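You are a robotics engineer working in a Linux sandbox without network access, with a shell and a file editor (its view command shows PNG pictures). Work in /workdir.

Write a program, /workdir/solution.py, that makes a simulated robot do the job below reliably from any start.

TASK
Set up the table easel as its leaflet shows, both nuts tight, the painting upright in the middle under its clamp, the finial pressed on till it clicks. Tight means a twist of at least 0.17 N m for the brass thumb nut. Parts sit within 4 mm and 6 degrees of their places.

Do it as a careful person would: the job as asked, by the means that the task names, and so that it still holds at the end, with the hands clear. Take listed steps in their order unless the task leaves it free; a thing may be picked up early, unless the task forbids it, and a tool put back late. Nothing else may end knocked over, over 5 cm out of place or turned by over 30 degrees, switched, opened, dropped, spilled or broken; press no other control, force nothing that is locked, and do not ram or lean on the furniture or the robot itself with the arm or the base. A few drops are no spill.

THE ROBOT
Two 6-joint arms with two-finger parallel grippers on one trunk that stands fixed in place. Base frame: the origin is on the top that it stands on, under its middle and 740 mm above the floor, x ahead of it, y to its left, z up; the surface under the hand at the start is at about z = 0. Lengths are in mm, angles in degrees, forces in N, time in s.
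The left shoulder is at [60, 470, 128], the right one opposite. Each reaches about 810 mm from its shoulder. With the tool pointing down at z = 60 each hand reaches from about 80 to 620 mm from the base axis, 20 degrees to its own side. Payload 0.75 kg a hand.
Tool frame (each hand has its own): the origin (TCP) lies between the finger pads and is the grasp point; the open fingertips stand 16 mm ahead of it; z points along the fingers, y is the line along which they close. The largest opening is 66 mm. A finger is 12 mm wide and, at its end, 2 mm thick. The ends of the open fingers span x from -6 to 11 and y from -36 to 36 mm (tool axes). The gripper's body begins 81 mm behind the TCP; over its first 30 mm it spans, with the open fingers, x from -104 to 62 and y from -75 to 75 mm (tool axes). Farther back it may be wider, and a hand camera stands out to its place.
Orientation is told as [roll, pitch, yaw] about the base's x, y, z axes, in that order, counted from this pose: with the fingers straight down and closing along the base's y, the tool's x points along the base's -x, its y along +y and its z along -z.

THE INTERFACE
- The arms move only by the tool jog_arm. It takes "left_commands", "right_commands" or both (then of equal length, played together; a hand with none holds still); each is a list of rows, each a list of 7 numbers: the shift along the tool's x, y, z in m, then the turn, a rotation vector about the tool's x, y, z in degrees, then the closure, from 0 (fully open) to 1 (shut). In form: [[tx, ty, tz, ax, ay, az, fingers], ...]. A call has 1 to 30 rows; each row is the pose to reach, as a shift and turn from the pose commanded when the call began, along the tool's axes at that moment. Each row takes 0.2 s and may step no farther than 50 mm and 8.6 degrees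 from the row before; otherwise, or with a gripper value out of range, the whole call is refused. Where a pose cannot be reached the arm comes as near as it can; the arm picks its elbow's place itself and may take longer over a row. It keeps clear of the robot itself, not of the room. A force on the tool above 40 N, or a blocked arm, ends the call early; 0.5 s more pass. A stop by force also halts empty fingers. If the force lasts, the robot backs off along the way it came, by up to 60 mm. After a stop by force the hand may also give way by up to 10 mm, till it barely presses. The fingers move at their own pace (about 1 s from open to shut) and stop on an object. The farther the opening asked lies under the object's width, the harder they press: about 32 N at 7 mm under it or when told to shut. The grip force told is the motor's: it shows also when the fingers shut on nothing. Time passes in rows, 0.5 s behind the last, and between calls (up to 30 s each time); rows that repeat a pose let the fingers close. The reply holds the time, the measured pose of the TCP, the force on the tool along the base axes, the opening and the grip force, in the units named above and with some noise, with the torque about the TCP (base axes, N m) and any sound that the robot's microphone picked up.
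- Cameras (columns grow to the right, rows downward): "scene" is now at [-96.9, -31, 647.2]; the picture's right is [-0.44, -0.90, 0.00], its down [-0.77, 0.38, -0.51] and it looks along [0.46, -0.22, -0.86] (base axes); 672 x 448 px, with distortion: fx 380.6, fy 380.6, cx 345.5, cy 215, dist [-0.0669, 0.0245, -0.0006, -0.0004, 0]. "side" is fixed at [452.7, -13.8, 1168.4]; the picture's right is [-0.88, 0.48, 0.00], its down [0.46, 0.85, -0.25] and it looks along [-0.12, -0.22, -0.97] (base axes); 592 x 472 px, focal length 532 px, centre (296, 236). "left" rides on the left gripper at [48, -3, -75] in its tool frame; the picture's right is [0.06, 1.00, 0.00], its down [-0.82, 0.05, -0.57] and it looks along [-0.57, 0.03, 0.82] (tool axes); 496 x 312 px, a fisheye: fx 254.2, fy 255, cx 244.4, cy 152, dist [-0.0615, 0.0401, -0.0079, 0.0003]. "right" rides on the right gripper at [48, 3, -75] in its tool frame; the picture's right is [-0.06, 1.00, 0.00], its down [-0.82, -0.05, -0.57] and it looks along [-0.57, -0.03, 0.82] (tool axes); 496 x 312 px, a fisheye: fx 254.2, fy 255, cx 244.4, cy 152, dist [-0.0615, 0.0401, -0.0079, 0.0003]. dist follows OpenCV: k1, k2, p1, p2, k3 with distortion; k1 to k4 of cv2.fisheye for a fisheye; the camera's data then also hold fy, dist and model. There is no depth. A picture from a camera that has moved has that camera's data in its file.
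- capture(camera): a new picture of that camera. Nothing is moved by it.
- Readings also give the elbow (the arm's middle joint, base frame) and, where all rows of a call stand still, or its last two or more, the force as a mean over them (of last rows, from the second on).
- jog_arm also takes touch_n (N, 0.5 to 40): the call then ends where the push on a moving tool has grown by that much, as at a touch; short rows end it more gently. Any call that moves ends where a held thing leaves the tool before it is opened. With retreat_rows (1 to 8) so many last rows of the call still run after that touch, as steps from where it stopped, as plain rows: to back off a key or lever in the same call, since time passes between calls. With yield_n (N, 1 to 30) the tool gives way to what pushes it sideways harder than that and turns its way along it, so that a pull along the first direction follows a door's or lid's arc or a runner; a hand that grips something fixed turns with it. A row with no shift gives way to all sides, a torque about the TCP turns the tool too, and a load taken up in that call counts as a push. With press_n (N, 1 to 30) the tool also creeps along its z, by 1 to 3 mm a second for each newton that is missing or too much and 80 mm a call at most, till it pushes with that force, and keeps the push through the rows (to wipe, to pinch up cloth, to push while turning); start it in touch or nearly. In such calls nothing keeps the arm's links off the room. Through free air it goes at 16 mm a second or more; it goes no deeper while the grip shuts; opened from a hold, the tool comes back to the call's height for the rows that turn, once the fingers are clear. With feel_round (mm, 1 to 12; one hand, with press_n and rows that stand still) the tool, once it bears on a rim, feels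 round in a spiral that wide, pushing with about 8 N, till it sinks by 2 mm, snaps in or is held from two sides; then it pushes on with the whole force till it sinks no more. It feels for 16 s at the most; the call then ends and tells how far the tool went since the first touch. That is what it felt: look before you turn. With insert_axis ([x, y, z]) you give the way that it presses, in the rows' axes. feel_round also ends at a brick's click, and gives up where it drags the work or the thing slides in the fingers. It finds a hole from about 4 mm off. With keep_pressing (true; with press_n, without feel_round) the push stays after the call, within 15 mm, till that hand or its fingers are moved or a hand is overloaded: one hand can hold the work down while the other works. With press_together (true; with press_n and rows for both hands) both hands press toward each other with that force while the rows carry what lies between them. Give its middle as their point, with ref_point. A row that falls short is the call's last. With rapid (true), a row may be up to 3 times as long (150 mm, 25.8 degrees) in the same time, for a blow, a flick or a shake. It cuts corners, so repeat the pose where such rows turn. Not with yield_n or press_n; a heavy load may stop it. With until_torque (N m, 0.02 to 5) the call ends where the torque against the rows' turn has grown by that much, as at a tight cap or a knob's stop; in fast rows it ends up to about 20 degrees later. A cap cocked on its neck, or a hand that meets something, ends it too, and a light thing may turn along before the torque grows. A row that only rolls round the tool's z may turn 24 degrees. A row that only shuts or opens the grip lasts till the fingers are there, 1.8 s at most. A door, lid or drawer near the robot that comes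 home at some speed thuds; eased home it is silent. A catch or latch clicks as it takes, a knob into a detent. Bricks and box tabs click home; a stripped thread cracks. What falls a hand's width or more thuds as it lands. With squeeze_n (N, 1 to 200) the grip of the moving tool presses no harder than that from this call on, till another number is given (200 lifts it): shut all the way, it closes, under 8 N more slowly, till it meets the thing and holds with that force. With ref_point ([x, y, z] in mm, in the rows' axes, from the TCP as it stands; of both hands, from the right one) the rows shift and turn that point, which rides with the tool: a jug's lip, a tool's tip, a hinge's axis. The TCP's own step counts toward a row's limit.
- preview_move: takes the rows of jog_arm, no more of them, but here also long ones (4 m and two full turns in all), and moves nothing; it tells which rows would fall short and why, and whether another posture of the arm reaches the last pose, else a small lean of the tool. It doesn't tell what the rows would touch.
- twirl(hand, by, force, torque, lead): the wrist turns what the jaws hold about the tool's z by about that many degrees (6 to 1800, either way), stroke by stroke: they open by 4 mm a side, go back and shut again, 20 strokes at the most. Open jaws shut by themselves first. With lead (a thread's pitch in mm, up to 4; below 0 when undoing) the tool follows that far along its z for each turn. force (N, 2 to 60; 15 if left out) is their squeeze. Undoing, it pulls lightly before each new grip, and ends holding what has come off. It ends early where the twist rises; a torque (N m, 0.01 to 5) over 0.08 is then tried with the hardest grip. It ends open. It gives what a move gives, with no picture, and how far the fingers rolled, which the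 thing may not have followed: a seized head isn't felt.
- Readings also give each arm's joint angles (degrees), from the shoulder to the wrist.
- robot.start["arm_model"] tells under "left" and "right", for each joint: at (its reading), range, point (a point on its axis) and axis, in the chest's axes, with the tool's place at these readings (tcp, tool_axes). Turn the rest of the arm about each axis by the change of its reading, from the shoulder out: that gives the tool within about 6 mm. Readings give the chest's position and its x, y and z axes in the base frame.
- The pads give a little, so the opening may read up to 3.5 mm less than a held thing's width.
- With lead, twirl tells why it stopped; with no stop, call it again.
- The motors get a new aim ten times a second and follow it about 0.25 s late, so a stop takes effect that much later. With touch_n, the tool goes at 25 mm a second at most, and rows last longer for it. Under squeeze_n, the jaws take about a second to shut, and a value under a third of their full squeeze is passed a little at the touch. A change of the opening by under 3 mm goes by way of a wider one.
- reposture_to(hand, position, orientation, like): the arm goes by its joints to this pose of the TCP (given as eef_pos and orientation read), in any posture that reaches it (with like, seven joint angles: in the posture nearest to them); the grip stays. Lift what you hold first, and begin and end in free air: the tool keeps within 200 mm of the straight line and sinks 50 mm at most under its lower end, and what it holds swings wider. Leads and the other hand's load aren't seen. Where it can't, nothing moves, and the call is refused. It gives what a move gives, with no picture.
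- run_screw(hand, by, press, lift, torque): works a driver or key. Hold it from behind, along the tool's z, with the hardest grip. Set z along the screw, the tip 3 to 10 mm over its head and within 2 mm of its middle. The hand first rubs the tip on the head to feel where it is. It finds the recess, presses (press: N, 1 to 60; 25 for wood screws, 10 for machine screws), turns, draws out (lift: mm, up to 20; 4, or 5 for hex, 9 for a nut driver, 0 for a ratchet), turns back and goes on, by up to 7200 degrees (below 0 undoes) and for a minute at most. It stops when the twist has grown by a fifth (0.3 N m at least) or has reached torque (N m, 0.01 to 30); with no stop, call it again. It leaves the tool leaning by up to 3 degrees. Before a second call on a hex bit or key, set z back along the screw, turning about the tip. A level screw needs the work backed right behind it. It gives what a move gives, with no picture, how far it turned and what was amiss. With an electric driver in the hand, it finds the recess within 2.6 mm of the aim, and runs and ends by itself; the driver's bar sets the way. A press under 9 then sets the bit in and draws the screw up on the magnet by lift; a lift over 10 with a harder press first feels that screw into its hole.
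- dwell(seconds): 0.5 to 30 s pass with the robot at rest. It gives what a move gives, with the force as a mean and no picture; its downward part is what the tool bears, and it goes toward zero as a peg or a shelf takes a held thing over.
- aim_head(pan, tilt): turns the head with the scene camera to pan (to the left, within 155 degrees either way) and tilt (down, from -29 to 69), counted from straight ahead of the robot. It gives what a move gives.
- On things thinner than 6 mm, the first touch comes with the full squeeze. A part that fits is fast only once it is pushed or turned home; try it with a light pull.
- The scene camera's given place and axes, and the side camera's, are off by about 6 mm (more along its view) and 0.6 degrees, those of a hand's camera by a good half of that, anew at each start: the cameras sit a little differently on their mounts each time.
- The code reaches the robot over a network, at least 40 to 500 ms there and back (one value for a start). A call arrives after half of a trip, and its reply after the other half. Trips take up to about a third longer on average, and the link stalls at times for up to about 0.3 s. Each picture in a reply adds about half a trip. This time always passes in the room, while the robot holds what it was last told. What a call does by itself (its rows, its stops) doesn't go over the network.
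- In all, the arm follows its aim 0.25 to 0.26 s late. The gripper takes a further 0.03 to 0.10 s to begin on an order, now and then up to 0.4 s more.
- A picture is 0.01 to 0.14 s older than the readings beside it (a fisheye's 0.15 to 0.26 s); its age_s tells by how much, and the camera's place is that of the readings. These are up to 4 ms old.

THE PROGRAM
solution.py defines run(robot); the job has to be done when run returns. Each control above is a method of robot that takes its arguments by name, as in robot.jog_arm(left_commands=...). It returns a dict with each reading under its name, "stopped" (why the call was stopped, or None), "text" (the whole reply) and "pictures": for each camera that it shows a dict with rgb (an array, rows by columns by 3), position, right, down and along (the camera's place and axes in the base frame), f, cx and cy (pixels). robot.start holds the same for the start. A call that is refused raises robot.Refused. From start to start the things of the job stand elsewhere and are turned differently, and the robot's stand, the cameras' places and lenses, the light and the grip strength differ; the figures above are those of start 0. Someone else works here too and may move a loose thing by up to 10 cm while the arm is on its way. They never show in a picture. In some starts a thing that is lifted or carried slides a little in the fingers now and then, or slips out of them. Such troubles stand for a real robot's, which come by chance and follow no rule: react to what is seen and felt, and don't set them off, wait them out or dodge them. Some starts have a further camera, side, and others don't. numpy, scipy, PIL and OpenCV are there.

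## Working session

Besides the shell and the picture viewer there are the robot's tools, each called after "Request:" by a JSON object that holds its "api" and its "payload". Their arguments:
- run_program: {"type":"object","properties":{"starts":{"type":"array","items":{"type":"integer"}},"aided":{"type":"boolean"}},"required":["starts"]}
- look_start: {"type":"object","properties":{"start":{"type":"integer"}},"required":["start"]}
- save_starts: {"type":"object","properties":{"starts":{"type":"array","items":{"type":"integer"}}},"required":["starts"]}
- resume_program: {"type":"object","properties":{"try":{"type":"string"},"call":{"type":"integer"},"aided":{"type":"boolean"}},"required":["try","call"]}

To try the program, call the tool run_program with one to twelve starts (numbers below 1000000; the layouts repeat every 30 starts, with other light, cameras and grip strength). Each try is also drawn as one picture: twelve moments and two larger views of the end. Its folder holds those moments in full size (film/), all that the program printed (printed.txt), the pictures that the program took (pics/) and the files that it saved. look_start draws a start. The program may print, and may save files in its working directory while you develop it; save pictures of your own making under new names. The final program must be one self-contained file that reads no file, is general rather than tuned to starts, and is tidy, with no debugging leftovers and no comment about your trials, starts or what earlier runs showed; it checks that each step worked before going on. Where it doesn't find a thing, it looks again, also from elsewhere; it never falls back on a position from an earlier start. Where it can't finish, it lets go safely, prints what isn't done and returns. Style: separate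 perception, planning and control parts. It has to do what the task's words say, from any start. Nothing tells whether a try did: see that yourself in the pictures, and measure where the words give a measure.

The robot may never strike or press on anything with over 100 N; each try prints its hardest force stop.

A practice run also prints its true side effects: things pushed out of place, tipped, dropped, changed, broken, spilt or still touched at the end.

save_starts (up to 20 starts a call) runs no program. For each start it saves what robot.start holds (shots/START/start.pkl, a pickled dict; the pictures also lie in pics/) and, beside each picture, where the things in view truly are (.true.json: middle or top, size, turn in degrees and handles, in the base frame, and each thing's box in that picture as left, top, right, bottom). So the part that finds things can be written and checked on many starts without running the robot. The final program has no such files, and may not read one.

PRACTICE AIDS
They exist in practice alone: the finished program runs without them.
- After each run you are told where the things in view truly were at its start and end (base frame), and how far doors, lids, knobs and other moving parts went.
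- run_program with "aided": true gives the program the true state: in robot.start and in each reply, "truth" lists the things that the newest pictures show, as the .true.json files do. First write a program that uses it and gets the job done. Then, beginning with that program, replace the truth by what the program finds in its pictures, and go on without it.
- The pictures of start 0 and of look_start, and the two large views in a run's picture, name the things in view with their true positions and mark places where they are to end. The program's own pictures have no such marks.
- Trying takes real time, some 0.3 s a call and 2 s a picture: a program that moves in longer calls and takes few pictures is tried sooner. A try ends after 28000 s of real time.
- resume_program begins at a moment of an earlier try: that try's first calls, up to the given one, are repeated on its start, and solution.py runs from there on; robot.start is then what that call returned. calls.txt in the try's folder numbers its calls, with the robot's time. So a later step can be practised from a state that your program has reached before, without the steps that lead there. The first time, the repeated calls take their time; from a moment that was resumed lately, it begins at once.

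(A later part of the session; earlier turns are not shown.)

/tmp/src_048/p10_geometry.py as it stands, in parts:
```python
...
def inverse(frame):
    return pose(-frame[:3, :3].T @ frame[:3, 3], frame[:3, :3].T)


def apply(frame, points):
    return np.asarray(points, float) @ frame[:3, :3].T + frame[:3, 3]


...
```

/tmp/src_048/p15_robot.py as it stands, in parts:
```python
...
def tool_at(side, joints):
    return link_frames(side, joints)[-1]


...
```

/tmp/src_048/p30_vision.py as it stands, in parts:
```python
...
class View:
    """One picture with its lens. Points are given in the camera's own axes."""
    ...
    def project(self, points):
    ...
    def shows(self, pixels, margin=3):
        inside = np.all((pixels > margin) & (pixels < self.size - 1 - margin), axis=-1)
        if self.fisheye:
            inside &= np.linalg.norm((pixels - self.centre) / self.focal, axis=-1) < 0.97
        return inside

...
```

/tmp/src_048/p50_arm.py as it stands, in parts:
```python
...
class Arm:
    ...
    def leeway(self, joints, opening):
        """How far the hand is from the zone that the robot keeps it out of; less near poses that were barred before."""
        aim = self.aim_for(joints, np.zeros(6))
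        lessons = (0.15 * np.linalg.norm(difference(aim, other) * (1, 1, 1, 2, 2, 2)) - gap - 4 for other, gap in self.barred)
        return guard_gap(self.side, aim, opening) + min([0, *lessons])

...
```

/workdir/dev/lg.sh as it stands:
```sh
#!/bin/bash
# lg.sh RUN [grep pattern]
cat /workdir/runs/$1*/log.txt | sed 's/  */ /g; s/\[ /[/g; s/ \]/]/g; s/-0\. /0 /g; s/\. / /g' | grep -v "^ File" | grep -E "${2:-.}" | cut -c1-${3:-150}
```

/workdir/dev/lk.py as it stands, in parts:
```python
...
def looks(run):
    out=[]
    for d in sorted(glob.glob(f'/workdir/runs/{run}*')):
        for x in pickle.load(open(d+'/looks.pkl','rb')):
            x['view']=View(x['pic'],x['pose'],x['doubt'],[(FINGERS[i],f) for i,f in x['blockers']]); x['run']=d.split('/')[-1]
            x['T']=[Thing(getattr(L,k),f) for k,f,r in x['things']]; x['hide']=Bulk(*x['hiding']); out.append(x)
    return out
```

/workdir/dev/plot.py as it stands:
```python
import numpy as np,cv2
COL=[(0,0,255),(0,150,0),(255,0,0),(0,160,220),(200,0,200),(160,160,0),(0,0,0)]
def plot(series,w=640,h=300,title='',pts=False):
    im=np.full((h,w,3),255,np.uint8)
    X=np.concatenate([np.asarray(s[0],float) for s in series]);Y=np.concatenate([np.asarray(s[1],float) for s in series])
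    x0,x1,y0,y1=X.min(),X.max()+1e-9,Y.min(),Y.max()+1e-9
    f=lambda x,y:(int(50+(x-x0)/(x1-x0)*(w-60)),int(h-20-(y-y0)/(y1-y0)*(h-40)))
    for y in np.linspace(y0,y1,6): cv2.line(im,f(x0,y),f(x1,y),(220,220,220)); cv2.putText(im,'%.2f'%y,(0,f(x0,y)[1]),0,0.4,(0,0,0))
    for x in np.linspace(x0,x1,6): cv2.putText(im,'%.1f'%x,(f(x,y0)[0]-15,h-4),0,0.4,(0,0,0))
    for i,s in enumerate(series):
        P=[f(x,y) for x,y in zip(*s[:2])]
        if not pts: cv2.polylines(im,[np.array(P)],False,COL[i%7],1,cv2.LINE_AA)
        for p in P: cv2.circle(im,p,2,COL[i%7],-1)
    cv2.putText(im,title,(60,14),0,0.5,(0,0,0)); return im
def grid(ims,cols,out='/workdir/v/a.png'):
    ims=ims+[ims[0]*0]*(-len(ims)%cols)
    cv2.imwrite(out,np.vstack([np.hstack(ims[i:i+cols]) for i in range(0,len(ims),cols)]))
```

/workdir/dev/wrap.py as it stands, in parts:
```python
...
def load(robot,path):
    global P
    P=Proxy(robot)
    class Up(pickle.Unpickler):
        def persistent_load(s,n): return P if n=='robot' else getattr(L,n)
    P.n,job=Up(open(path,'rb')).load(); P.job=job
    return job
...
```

View /workdir/runs/048_start187/film.png

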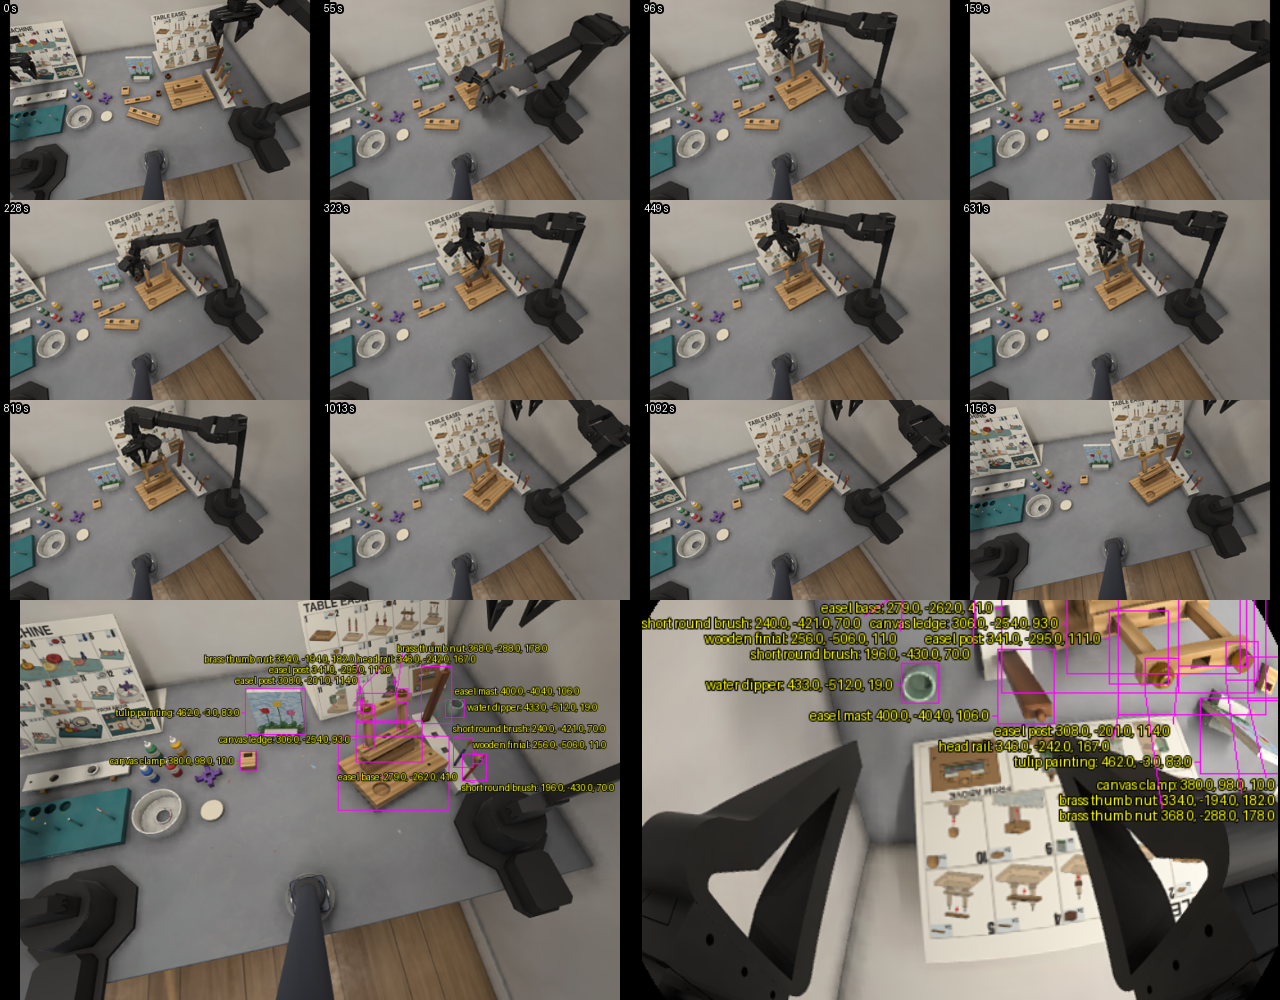

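```bash
cd /workdir; dev/lg.sh 048_start187 "" 150 | awk -F'[][ ]' '$2>=500 && $2<=545' | grep -v "fit nut.*\[.* [567]\.[0-9] " | head -50; cat > /tmp/a.py <<'EOF'
import sys; sys.path.insert(0,'/workdir/dev')
from lib import *
import pickle
J=pickle.load(open('/workdir/runs/048_start187/jogs.pkl','rb'))
for j in J:
    if 516<=j['n']<=534:
        print(j['n'],'aim',j['aim'][:3,3].round(),'read',tool_at('right',j['reading'])[:3,3].round(),j['reading'].round(),j['F'].round(1))
EOF
python3 /tmp/a.py
```

```text
[500 906s] fit nut 0.34/21 [0.8 -0.2 0 0 0 -0.]
[500 906s] confirm nut True colour 0.92 [240 -462.] 0
[505 912s] picked 22.9 q [-19 -1 142 21 62 28.]
[510 926s] fit nut 0.61/37 [-0.9 1.6 0.1 -0.3 -0.3 0.]
[510 926s] fit nut 0.63/38 [-1 1.7 -1.8 0.1 0.2 0.]
[510 926s] fit nut 0.59/34 [-0.5 0.8 0.6 0.3 0.3 0.]
[510 926s] fit base 0.92/132 [0.4 -0.5 -0.1 0 0 0.2]
[510 926s] fit post 0.78/7 [-0.1 0 0 0.2 -0.4 -0.]
[511 929s] brought; release 0.0 q [43 11 83 -19 104 -69.]
[514 932s] push -4.0 -> [0.9 0.8 1.3] F [4 3 5.]
[515 934s] push -6.5 -> [1.1 0.5 -8.5] F [0 -2 -2.]
[516 934s] fit nut 0.45/25 [-0.5 0.1 0.3 -1 -0.2 -0.1]
[516 934s] fit nut 0.66/31 [0.2 -0.8 -2.9 0.2 0.1 -0.]
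[516 934s] fit nut 0.65/30 [0.4 -1.2 2.7 0 0.2 0.]
[516 934s] SLIPPED [-0.4 -0.2 3 -0.1 -0.2 -0.1]
[520 942s] fit base 0.97/197 [-0.1 0.1 0 0 0 -0.2]
[520 942s] fit nut 0.90/43 [0 0.1 -4.4 -0.5 -0.9 -0.]
[520 942s] SEATED -0.11 0.11 -4.41
[522 947s] fit nut 0.82/42 [0.3 0 0 3.1 1.8 -0.6]
[522 947s] confirm nut True colour 0.97 [356 -283.] 167
[526 952s] picked 22.9 q [31 6 91 3 93 -62.]
[530 959s] fit nut 0.27/13 [2.1 -1.5 0.1 0.1 0.2 0.]
[530 959s] SETBACK the nut has left its stud
[533 966s] fit base 0.25/33 [1.5 2.9 0 0 0 9.2]
[533 966s] fit nut 0.33/27 [0.9 2.7 9.6 -1.6 -0.2 -0.1]
[535 969s] fit base 0.18/31 [10.9 -4.6 -0.1 0 0 -3.4]
[535 969s] fit nut 0.32/26 [-0.6 2.3 4.9 -1.8 -0.6 -0.1]
[537 974s] fit base 0.14/31 [-15.6 0.1 0.1 0 0 1.5]
[537 974s] fit nut 0.40/19 [-0.8 0.3 -10.6 -0.4 -0.6 -0.]
[539 979s] fit base 0.33/69 [18.2 5.9 0 0 -0.1 11.6]
[539 979s] fit nut 0.35/28 [-0.1 0.7 12.6 -0.3 -0.2 -0.]
[539 979s] SETBACK the right nut isn't seen on the easel
[541 983s] fit base 0.35/87 [20.2 -4.3 0.1 0 0 12.5]
[541 983s] confirm base True colour 0.87 [306 -255.] -74
[541 983s] fit stand 0.79/115 [-2 0.3 0.1 0.1 0 -0.3]
[541 983s] confirm stand True colour 0.81 [461 -7.] -102
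[543 986s] fit rack 0.82/91 [16 2.3 0.1 0 0 5.3]
[543 986s] confirm rack True colour 0.72 [296 -422.] -84
[543 986s] fit painting 0.94/217 [3 4 -0.2 0 0 -0.2]
[543 986s] confirm painting True colour 0.59 [464 -11.] -103
[545 989s] fit base 0.43/117 [1.4 -34.1 0.3 -0.1 0 1.5]
[545 989s] confirm base True colour 0.70 [273 -266.] -72
[545 989s] find nut 0.6 [349 -385 0.] 0 up [0 0 1.]
[545 989s] find nut 0.87 [358 -366 12.] -134 up [0 1 0.]
517 aim [ 354. -269.  196.] read [ 354. -268.  188.] [ 43.  12.  86. -15. 101. -66.] [ 1.3  1.   0.8 -0.1 -0.  -0. ]
518 aim [ 362. -269.  231.] read [ 361. -269.  223.] [ 42.  12.  79. -16. 107. -69.] [-1.3 -0.9 -0.5  0.1 -0.1  0. ]
519 aim [ 301. -239.  231.] read [ 301. -237.  222.] [ 70.   1. 104. -47.  96. -33.] [ 2.2  4.5  0.9 -0.1  0.  -0.1]
521 aim [ 363. -275.  216.] read [ 364. -274.  204.] [ 28.   6.  88.   9.  95. -63.] [ 4.1  2.8  1.4 -0.   0.1  0. ]
524 aim [ 358. -272.  202.] read [ 360. -271.  191.] [ 30.   6.  90.   6.  93. -60.] [ 2.2  0.8  1.3 -0.  -0.  -0. ]
525 aim [ 358. -272.  192.] read [ 359. -272.  186.] [ 30.   6.  91.   6.  92. -60.] [ 1.4  0.2  0.9 -0.1  0.1 -0. ]
526 aim [ 358. -272.  192.] read [ 359. -271.  186.] [ 30.   6.  91.   6.  92. -60.] [ 1.5  0.1  5.5 -0.   0.   0. ]
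527 aim [ 358. -272.  192.] read [ 358. -271.  187.] [ 30.   6.  91.   6.  92. 136.] [ 3.   0.5  4.6 -0.   0.1  0. ]
528 aim [ 358. -272.  192.] read [ 358. -271.  187.] [ 30.   6.  91.   6.  92. 137.] [ 1.2  0.4  1.5  0.  -0.   0. ]
529 aim [ 358. -272.  192.] read [ 351. -262.  195.] [  31.    5.   91.    8.   92. -157.] [-4.1  8.9 14.  -0.2  0.1 -0.2]
531 aim [ 354. -262.  215.] read [ 352. -262.  209.] [  31.    5.   88.    8.   95. -157.] [-3.3 -0.2 -0.4  0.  -0.1 -0. ]
532 aim [ 289. -255.  226.] read [ 288. -253.  218.] [  73.  -12.  119.  -51.   81. -104.] [ 0.6  2.5 -0.3  0.   0.  -0. ]
534 aim [ 287. -270.  228.] read [ 287. -269.  222.] [ 72. -20. 126. -53.  74. -48.] [ 1.5  2.5 -0.3 -0.1 -0.  -0.1]
```

```bash
cd /workdir; cat dev/dx.py | head -30; python3 - <<'EOF'
import cv2,numpy as np,sys
sys.path.insert(0,'/workdir/dev')
from lib import *
F=pickle.load(open('/workdir/runs/048_start187/fits.pkl','rb'))
ims=[]
for n in (305,316,500,510,520,522):
    f=[f for f in F if f['n']==n and f['kind']=='nut'][-1]
    v=View(f['pic']); fr=f['fit'][0]
    u=v.project(apply(fr,(0,0,7)))
    if n==316:
        u=v.project(apply(inverse(f['pose']),(238,-462,7)))
    x,y=int(np.clip(u[0]-45,0,406)),int(np.clip(u[1]-45,0,222))
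    im=(255*(v.rgb[y:y+90,x:x+90,::-1]/255)**.8).astype(np.uint8)[::-1,::-1]
    im=cv2.resize(im,None,fx=4,fy=4,interpolation=cv2.INTER_CUBIC); cv2.putText(im,str(n),(4,20),0,0.7,(0,0,255),2); ims.append(im)
cv2.imwrite('v/a.png',np.vstack([np.hstack(ims[:3]),np.hstack(ims[3:])]))
EOF
```

```text
import pickle,cv2,sys,glob,numpy as np
# dx.py cols scale RUN:n[:x,y,w,h] ...   (pN = plain picture)
cols=int(sys.argv[1]); k=float(sys.argv[2]); ims=[]
for a in sys.argv[3:]:
    r,n,*c=a.split(':'); run=glob.glob(f'/workdir/runs/{r}*')[0]
    if n[0]=='p':
        pic=next(f['pic'] for f in pickle.load(open(run+'/fits.pkl','rb'))+pickle.load(open(run+'/looks.pkl','rb')) if f['n']==int(n[1:])); im=np.asarray(pic['rgb'])[:,:,::-1]
        im=cv2.resize(im[::-1,::-1] if pic.get('model')=='fisheye' else im,None,fx=2,fy=2,interpolation=cv2.INTER_CUBIC)
    elif n[0]=='f': im=cv2.imread(f'{run}/film.png') if n=='f' else cv2.imread(sorted(glob.glob(f'{run}/film/*'))[int(n[1:])])
    else: im=cv2.imread(f'{run}/dbg_{int(n):03d}.jpg')
    if c: x,y,w,h=map(int,c[0].split(',')); im=im[y:y+h,x:x+w]
    im=cv2.resize(im,None,fx=k,fy=k,interpolation=cv2.INTER_CUBIC if k>1 else cv2.INTER_AREA) if not ims else cv2.resize(im,ims[0].shape[1::-1],interpolation=cv2.INTER_CUBIC if im.shape[0]<ims[0].shape[0] else cv2.INTER_AREA)
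    cv2.putText(im,r[-3:]+':'+n,(5,18),0,0.6,(0,0,255),2); ims.append(im)
ims+=[ims[0]*0]*(-len(ims)%cols)
cv2.imwrite('/workdir/v/a.png',np.vstack([np.hstack(ims[i:i+cols]) for i in range(0,len(ims),cols)]))
```

View /workdir/v/a.png

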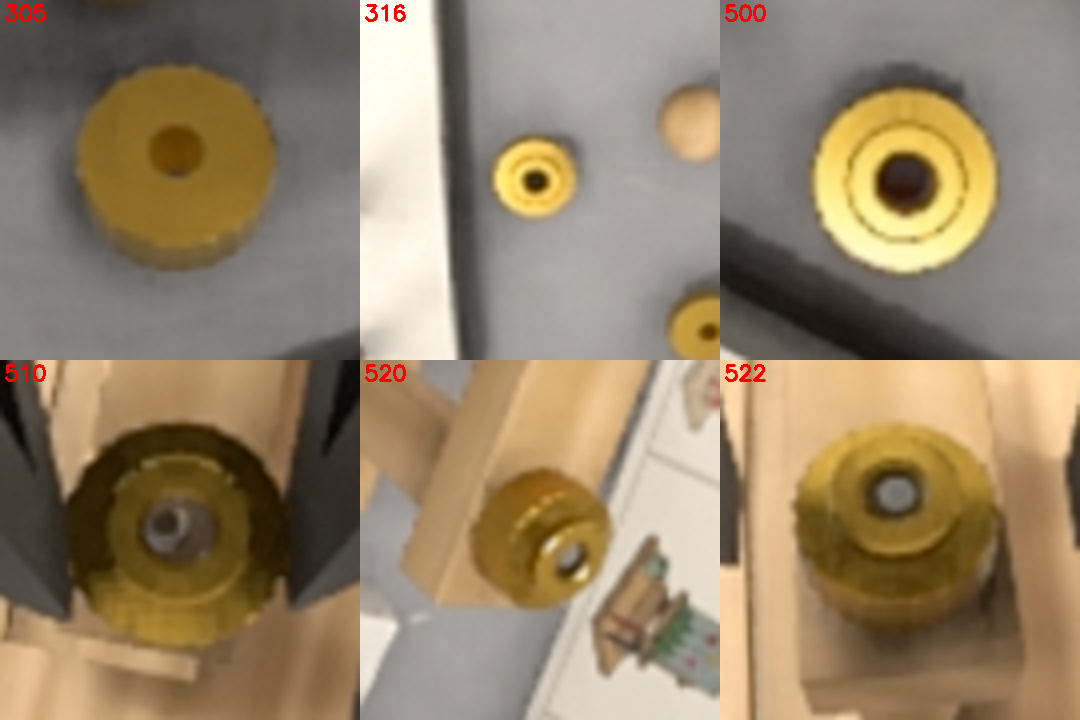

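```bash
cd /workdir; dev/lg.sh 048_start204 "find nut|confirm nut|missing|SETBACK|work nut|confirm finial|find finial" 130 | head -40; python3 - <<'EOF'
import sys
sys.path.insert(0,'/workdir/dev')
from lib import *
Lk=pickle.load(open('/workdir/runs/048_start204/looks.pkl','rb'))
ims=[]
for l in Lk:
    v=View(l['pic']); 
    for P in ((269,-465,7),):
        u=v.project(apply(inverse(l['pose']),P))
        if v.shows(u,10) and apply(inverse(l['pose']),P)[2]>0 and len(ims)<12:
            x,y=int(np.clip(u[0]-50,0,v.size[0]-100)),int(np.clip(u[1]-50,0,v.size[1]-100))
            im=v.rgb[y:y+100,x:x+100,::-1].astype(np.uint8)
            im=cv2.resize(im,None,fx=2.5,fy=2.5,interpolation=cv2.INTER_CUBIC); cv2.putText(im,str(l['n']),(4,20),0,0.7,(0,0,255),2); ims.append(im)
ims+=[ims[0]*0]*(-len(ims)%4)
cv2.imwrite('v/a.png',np.vstack([np.hstack(ims[i:i+4]) for i in range(0,len(ims),4)]))
EOF
```

```text
[6 8s] find finial 1.3 [274 -461 -0.] 0 up [0 0 1.]
[6 8s] find nut 1.81 [192 -455 -0.] 0 up [0 0 1.]
[23 77s] confirm finial True colour 0.35 [279 -456.] 0
[23 77s] confirm nut True colour 0.99 [200 -455.] 0
[43 120s] missing ['nut'] rough ['leaflet'] wall -596.0 8.0
[264 536s] work nut [200 -455 -0.] right cost 4.59 tilt 28 w 23.5 open 41.5 
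[266 547s] confirm nut True colour 1.00 [200 -455.] 0
[266 547s] work nut [200 -455 -0.] right cost 3.27 tilt 28 w 23.5 open 41.5 
[268 550s] confirm nut True colour 0.99 [200 -455.] 0
[287 586s] confirm nut True colour 1.00 [338 -103.] -67
[366 710s] SETBACK no grasp was found
[407 781s] SETBACK no grasp was found
[448 850s] SETBACK no grasp was found
[489 919s] SETBACK no grasp was found
[530 989s] SETBACK no grasp was found
[571 1058s] SETBACK no grasp was found
[612 1126s] SETBACK no grasp was found
[653 1194s] SETBACK no grasp was found
```

View /workdir/v/a.png

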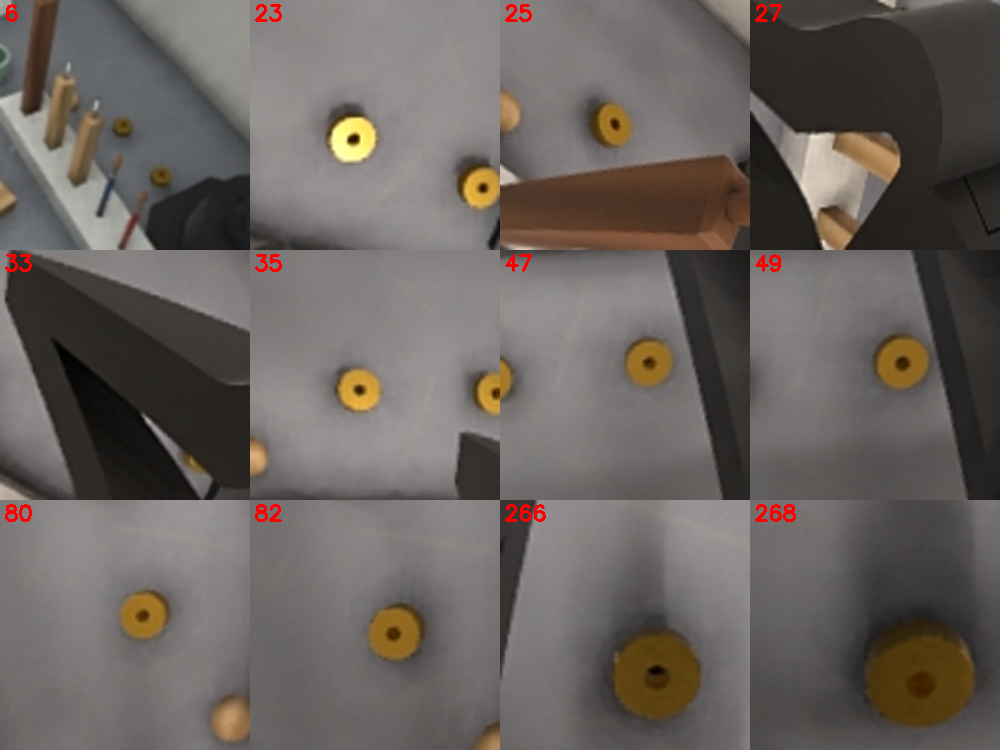

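```bash
cd /workdir; grep -l "held thing left" runs/*/log.txt | tr '\n' ' '; echo; ls -d runs/04[0-8]_* | wc -l; dev/lg.sh 048_start186 "" 140 | awk -F'[][ ]' '$2>=672 && $2<=724' | grep -v "SLIPPED \[0 0 0" | awk '/fit blue/{c[$1]++; if(c[$1]>1) next} {print}' | head -60; grep -h "SEATED" -B3 runs/048_start18[56]/log.txt | grep -A1 "fit painting" | cut -c1-110
```

```text
runs/035_start104/log.txt runs/048_start187/log.txt 
35
[674 1174s] fit red brush 0.76/90 [0.2 0.3 0 0.2 -0.3 -0.]
[674 1174s] fit red brush 0.76/90 [0.2 0.3 -0.1 0.2 -0.3 -0.]
[674 1174s] fit red brush 0.77/92 [0 0.1 5 0.4 -0.5 -0.]
[674 1174s] fit base 0.86/84 [-0.4 1.3 0.3 0.1 0 -0.5]
[675 1177s] brought; release 0.0 q [24 -19 134 14 58 116.]
[682 1185s] push -4.0 -> [-0.3 -0.1 -4.6] F [1 2 1.]
[683 1186s] push -6.5 -> [-0.6 0.6 -7.3] F [0 -1 1.]
[684 1186s] fit red brush 0.75/88 [0.1 0.1 0 0.1 -0.2 -0.]
[684 1186s] fit red brush 0.75/86 [0.3 0.3 -0.4 0.2 -0.2 0.]
[684 1186s] fit red brush 0.75/85 [1.1 0.8 2.9 1 -1.3 -0.]
[685 1188s] push -0.29 -> [-0.3 0.2 -0.] F [-1 -1 0.]
[686 1189s] push -2.5 -> [0.9 0.2 0.1] F [-2 -2 8.]
[687 1189s] fit red brush 0.70/74 [-0.9 -0.2 0 -0.1 0.8 0.]
[687 1189s] fit red brush 0.69/75 [-0.8 -0.1 -0.6 0 0.7 0.]
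[687 1189s] fit red brush 0.68/71 [0.1 0.6 2.2 1 -0.5 -0.]
[691 1198s] fit base 0.83/162 [-1.2 0.5 0.9 0 0.1 0.1]
[691 1198s] fit red brush 0.78/133 [-0.2 -0.1 15.8 -0.6 -0.9 -0.]
[691 1198s] SEATED -1.25 0.59 15.79
[693 1202s] fit red brush 0.69/51 [0 -3.1 -0.1 0 0.1 0.]
[693 1202s] confirm blue brush True colour 0.00 [280 -327.] 29
[698 1208s] picked 5.9 q [2 -10 136 43 68 57.]
[699 1210s] push 6.73 -> [3.1 3.2 15.2] F [-6 -4 20.]
[701 1212s] fit red brush 0.39/41 [-0.5 1.5 -0.3 1.6 0.3 0.]
[701 1212s] fit red brush 0.52/53 [-0.7 -0.6 -4 -0.1 0.7 -0.]
[701 1212s] fit red brush 0.81/77 [-0.7 -1 -2.8 -1.3 0.7 -0.]
[701 1212s] SLIPPED [-5.9 0 7.9 0.3 -1.4 0.2]
[702 1214s] push -0.4 -> [1 2.9 4.9] F [-4 -1 14.]
[704 1216s] fit red brush 0.78/78 [-0.3 -0.5 -0.1 -0.4 0.3 -0.]
[704 1216s] fit red brush 0.74/73 [-0.3 -0.7 -1.6 -0.8 0.3 -0.]
[704 1216s] fit red brush 0.72/68 [-0.4 -1.5 1.3 -2 0.4 0.]
[705 1218s] push -0.61 -> [1 2.5 4.7] F [-3 -3 15.]
[707 1219s] fit red brush 0.78/74 [-0.5 -0.5 -0.1 -0.3 0.4 -0.]
[707 1219s] fit red brush 0.79/77 [-0.3 -0.9 -1.8 -0.9 0.2 -0.]
[707 1219s] fit red brush 0.80/76 [-0.3 -1.6 1.3 -2.1 0.3 0.]
[708 1222s] push -1.22 -> [2.5 3.7 4.7] F [-4 -2 17.]
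[710 1223s] fit red brush 0.75/75 [-0.2 -1.1 -0.1 -0.8 0.2 -0.]
[710 1223s] fit red brush 0.75/77 [0.1 -1.5 -1.6 -1.3 0 -0.]
[710 1223s] fit red brush 0.73/71 [0.1 -2.1 1.3 -2.5 0 -0.]
[711 1226s] push -1.67 -> [1.8 2.8 4.4] F [-5 -2 17.]
[713 1227s] fit red brush 0.83/83 [-0.6 -0.8 -0.1 -0.6 0.4 -0.]
[713 1227s] fit red brush 0.83/78 [-0.7 -1.2 -1.6 -1.1 0.5 -0.]
[713 1227s] fit red brush 0.83/76 [-0.7 -2 1.6 -2.4 0.5 0.]
[714 1229s] push -1.44 -> [1.8 1.5 4.3] F [-2 -3 16.]
[718 1237s] fit base 0.86/175 [0 -0.1 1 0 0.1 0.]
[718 1237s] fit red brush 0.76/130 [0 0.2 15.3 -0.2 -0.9 -0.]
[718 1237s] SEATED -0.91 0.39 15.28
[720 1241s] fit red brush 0.54/40 [-0.3 -4.3 -0.1 0 0.1 0.1]
[720 1241s] confirm blue brush False colour 0.01 [279 -324.] 29
[720 1241s] SETBACK the blue brush isn't where it was seen
[723 1248s] fit base 0.86/236 [0.4 -0.7 0.8 0 0.1 0.]
[723 1248s] fit red brush 0.93/142 [0 0.1 0 0 0 -0.]
[723 1248s] SEATED -0.03 0.07 -0.03
[723 1248s] == checkpoint 15
[724 1252s] DONE 15
[471 1065s]    fit painting 0.77/141 [-3.   0.8 -0.8 -0.7 -0.4  0.4]
[471 1065s]  SEATED -3.54 1.69 -0.82
--
[487 1098s]    fit painting 0.86/177 [ 2.5  1.  -0.9 -0.4 -0.6 -0. ]
[487 1098s]  SEATED 1.77 1.48 -0.95
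--
[497 850s]    fit painting 0.74/211 [-2.9 -0.8 -0.4 -0.9 -0.5 -0.2]
[497 850s]  SEATED -3.58 0.36 -0.43
--
[516 881s]    fit painting 0.71/84 [ 0.9  0.7 -1.  -0.6 -0.8  0. ]
[516 881s]  SEATED -0.11 1.5 -0.98
```

```bash
cd /workdir; for d in runs/047_* runs/048_*; do echo -n "${d: -3}: "; grep -B2 SEATED $d/log.txt | grep -B1 -A1 "fit painting" | sed 's/  */ /g; s/^\[\([0-9]*\) [0-9]*s\]/\1/' | awk '/fit base/{b=$4} /fit painting/{p=$4} /SEATED/{printf "@%s b%s p%s x=%s y=%s | ",$1,b,p,$3,$4}'; echo; done; python3 dev/dx.py 2 0.6 048_start186:516 048_start185:487 048_start186:691 048_start186:497
```

```text
121: @497 b0.93/216 p0.79/100 x=-4.35 y=1.95 | @512 b0.97/221 p0.79/100 x=1.34 y=2.17 | 
124: @483 b0.94/144 p0.83/170 x=-1.35 y=1.81 | 
125: @540 b0.94/149 p0.83/173 x=-1.6 y=2.41 | 
129: @476 b0.97/213 p0.84/102 x=-2.3 y=2.31 | @492 b0.95/209 p0.76/91 x=0.77 y=2.36 | 
138: @743 b0.91/223 p0.85/151 x=0.08 y=3.03 | 
139: @630 b0.96/193 p0.81/101 x=-3.2 y=2.26 | @645 b0.96/192 p0.82/101 x=-1.65 y=2.23 | 
146: @537 b0.96/163 p0.80/165 x=-2.75 y=2.69 | @551 b0.96/164 p0.85/175 x=1.37 y=2.24 | 
147: @542 b0.88/204 p0.90/176 x=2.74 y=0.94 | @561 b0.87/193 p0.97/190 x=3.58 y=1.26 | @579 b0.87/201 p0.94/184 x=1.17 y=1.22 | 
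181: @504 b0.94/216 p0.78/95 x=-1.07 y=2.56 | 
185: @471 b0.94/163 p0.77/141 x=-3.54 y=1.69 | @487 b0.91/146 p0.86/177 x=1.77 y=1.48 | 
186: @497 b0.94/164 p0.74/211 x=-3.58 y=0.36 | @516 b0.93/200 p0.71/84 x=-0.11 y=1.5 | 
187: 
188: @530 b0.91/138 p0.88/196 x=-2.16 y=2.9 | @547 b0.95/147 p0.74/151 x=2.07 y=3.3 | @566 b0.95/148 p0.74/150 x=1.27 y=3.23 | 
199: @560 b0.96/175 p0.77/88 x=0.1 y=1.29 | 
204: 
205: @466 b0.96/177 p0.84/249 x=-1.95 y=0.93 | 
208: @519 b0.97/146 p0.83/241 x=0.29 y=0.84 | 
209: @465 b0.91/165 p0.85/254 x=-14.09 y=0.59 | @481 b0.93/164 p0.83/253 x=-1.09 y=0.56 | 
```

View /workdir/v/a.png

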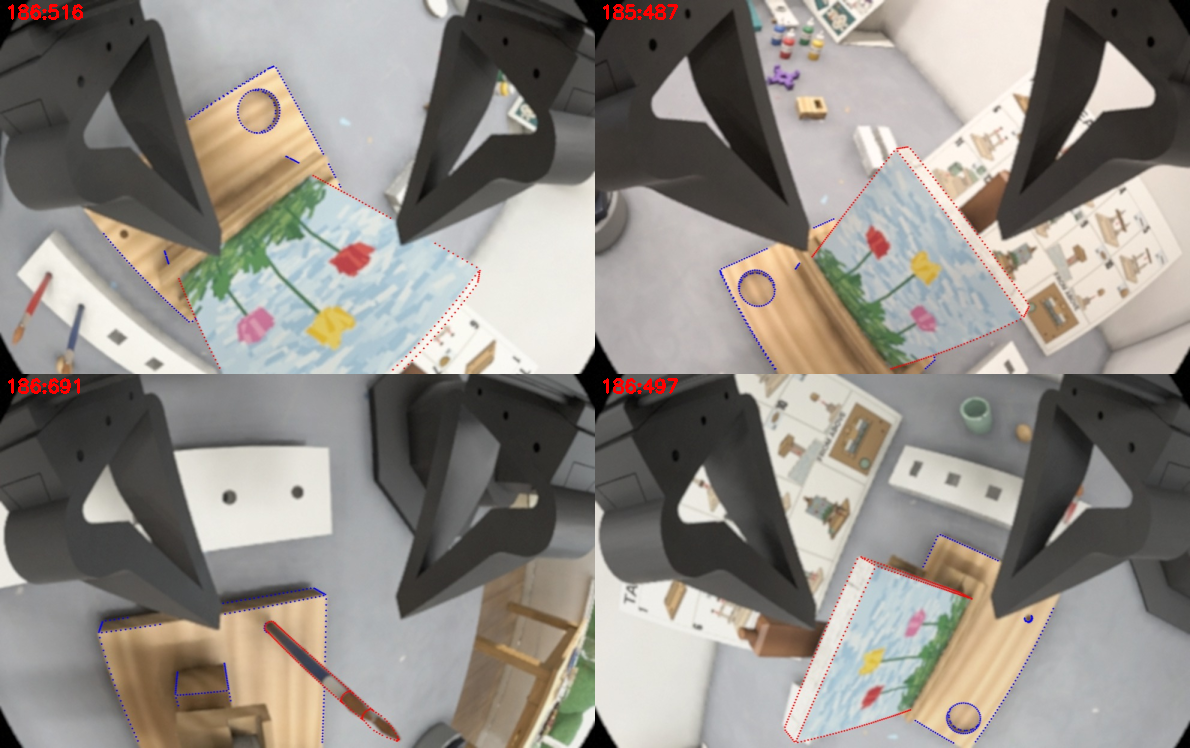

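```bash
cd /workdir; dev/lg.sh 048_start181 "" 140 | awk -F'[][ ]' '$2>=328 && $2<=362' | grep -v " fit \|SLIPPED" | head -24; dev/lg.sh 035_start104 "held thing left" 120 | head -2; dev/lg.sh 035_start104 "STEP|held thing left" 60 | grep -B1 "held thing" | head -2; cat > /tmp/a.py <<'EOF'
import sys; sys.path.insert(0,'/workdir/dev')
from lib import *
import wrap as W
class R: start={'t':0}
job=W.load(R(),'/workdir/runs/048_start181/ck_7.pkl')
J=pickle.load(open('/workdir/runs/048_start181/jogs.pkl','rb'))
arm=job.arms['right']
for j in J:
    if 336<=j['n']<=347:
        q=j['reading']+j['offsets']; arm.trim=j['trim']
        print(j['n'],q.round(),tool_at('right',q)[:3,3].round(),'leeway %.1f %.1f'%(arm.leeway(q,22),arm.leeway(q,41.5)))
EOF
python3 /tmp/a.py
```

```text
[328 665s] push -1.5 -> [-1.4 1.4 1.1] F [0 1 9.]
[332 674s] confirm finial True colour 0.99 [338 -473.] 0
[332 674s] work nut [164 -467 -0.] right cost 14.53 tilt 25 w 23.5 open 41.5 relay [150 0 0.]
[334 696s] confirm nut True colour 1.00 [165 -467.] 0
[334 696s] work nut [165 -467 -0.] right cost 12.81 tilt 25 w 23.5 open 41.5 relay [390 -240 0.]
[336 716s] confirm nut True colour 0.98 [165 -467.] 0
[340 721s] picked 22.3 q [1 -9 150 1 64 1.]
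[342 724s] SETBACK no free way was found
[343 734s] SETBACK no free way was found
[344 745s] SETBACK no free way was found
[348 765s] brought; release 0.0 q [23 -15 114 26 82 111.]
[351 769s] push -4.0 -> [0.5 -0.3 -3.5] F [1 0 -1.]
[352 770s] push -6.5 -> [0.3 -0.4 -5.4] F [2 0 2.]
[357 779s] SEATED -0.06 0.0 6.13
[359 784s] confirm nut True colour 1.00 [274 -273.] -89
[405 674s] reply jog_arm stopped in row 3 (right hand): the held thing left the tool; the commanded pose is now the meas
338 [  1.  -9. 149.   1.  65.   1.] [ 179. -466.   23.] leeway 9.8 10.4
339 [  1.  -9. 150.   1.  64.   1.] [ 176. -466.   19.] leeway 7.1 7.6
340 [  1.  -9. 150.   1.  64.   1.] [ 176. -466.   19.] leeway 7.1 7.6
341 [  1. -10. 149.   1.  66.   0.] [ 179. -467.   26.] leeway 10.2 10.8
342 [  1. -11. 147.   0.  69.   1.] [ 184. -466.   38.] leeway 14.4 14.5
343 [  1. -12. 147.   0.  70.   1.] [ 186. -467.   39.] leeway 15.9 16.0
344 [  1. -12. 147.   0.  70.   1.] [ 186. -467.   40.] leeway 16.2 16.3
345 [  1. -12. 147.   0.  70.   1.] [ 187. -467.   40.] leeway 16.4 16.4
346 [ 21. -15. 111.  27.  85. 110.] [ 285. -286.  224.] leeway 210.7 206.2
```

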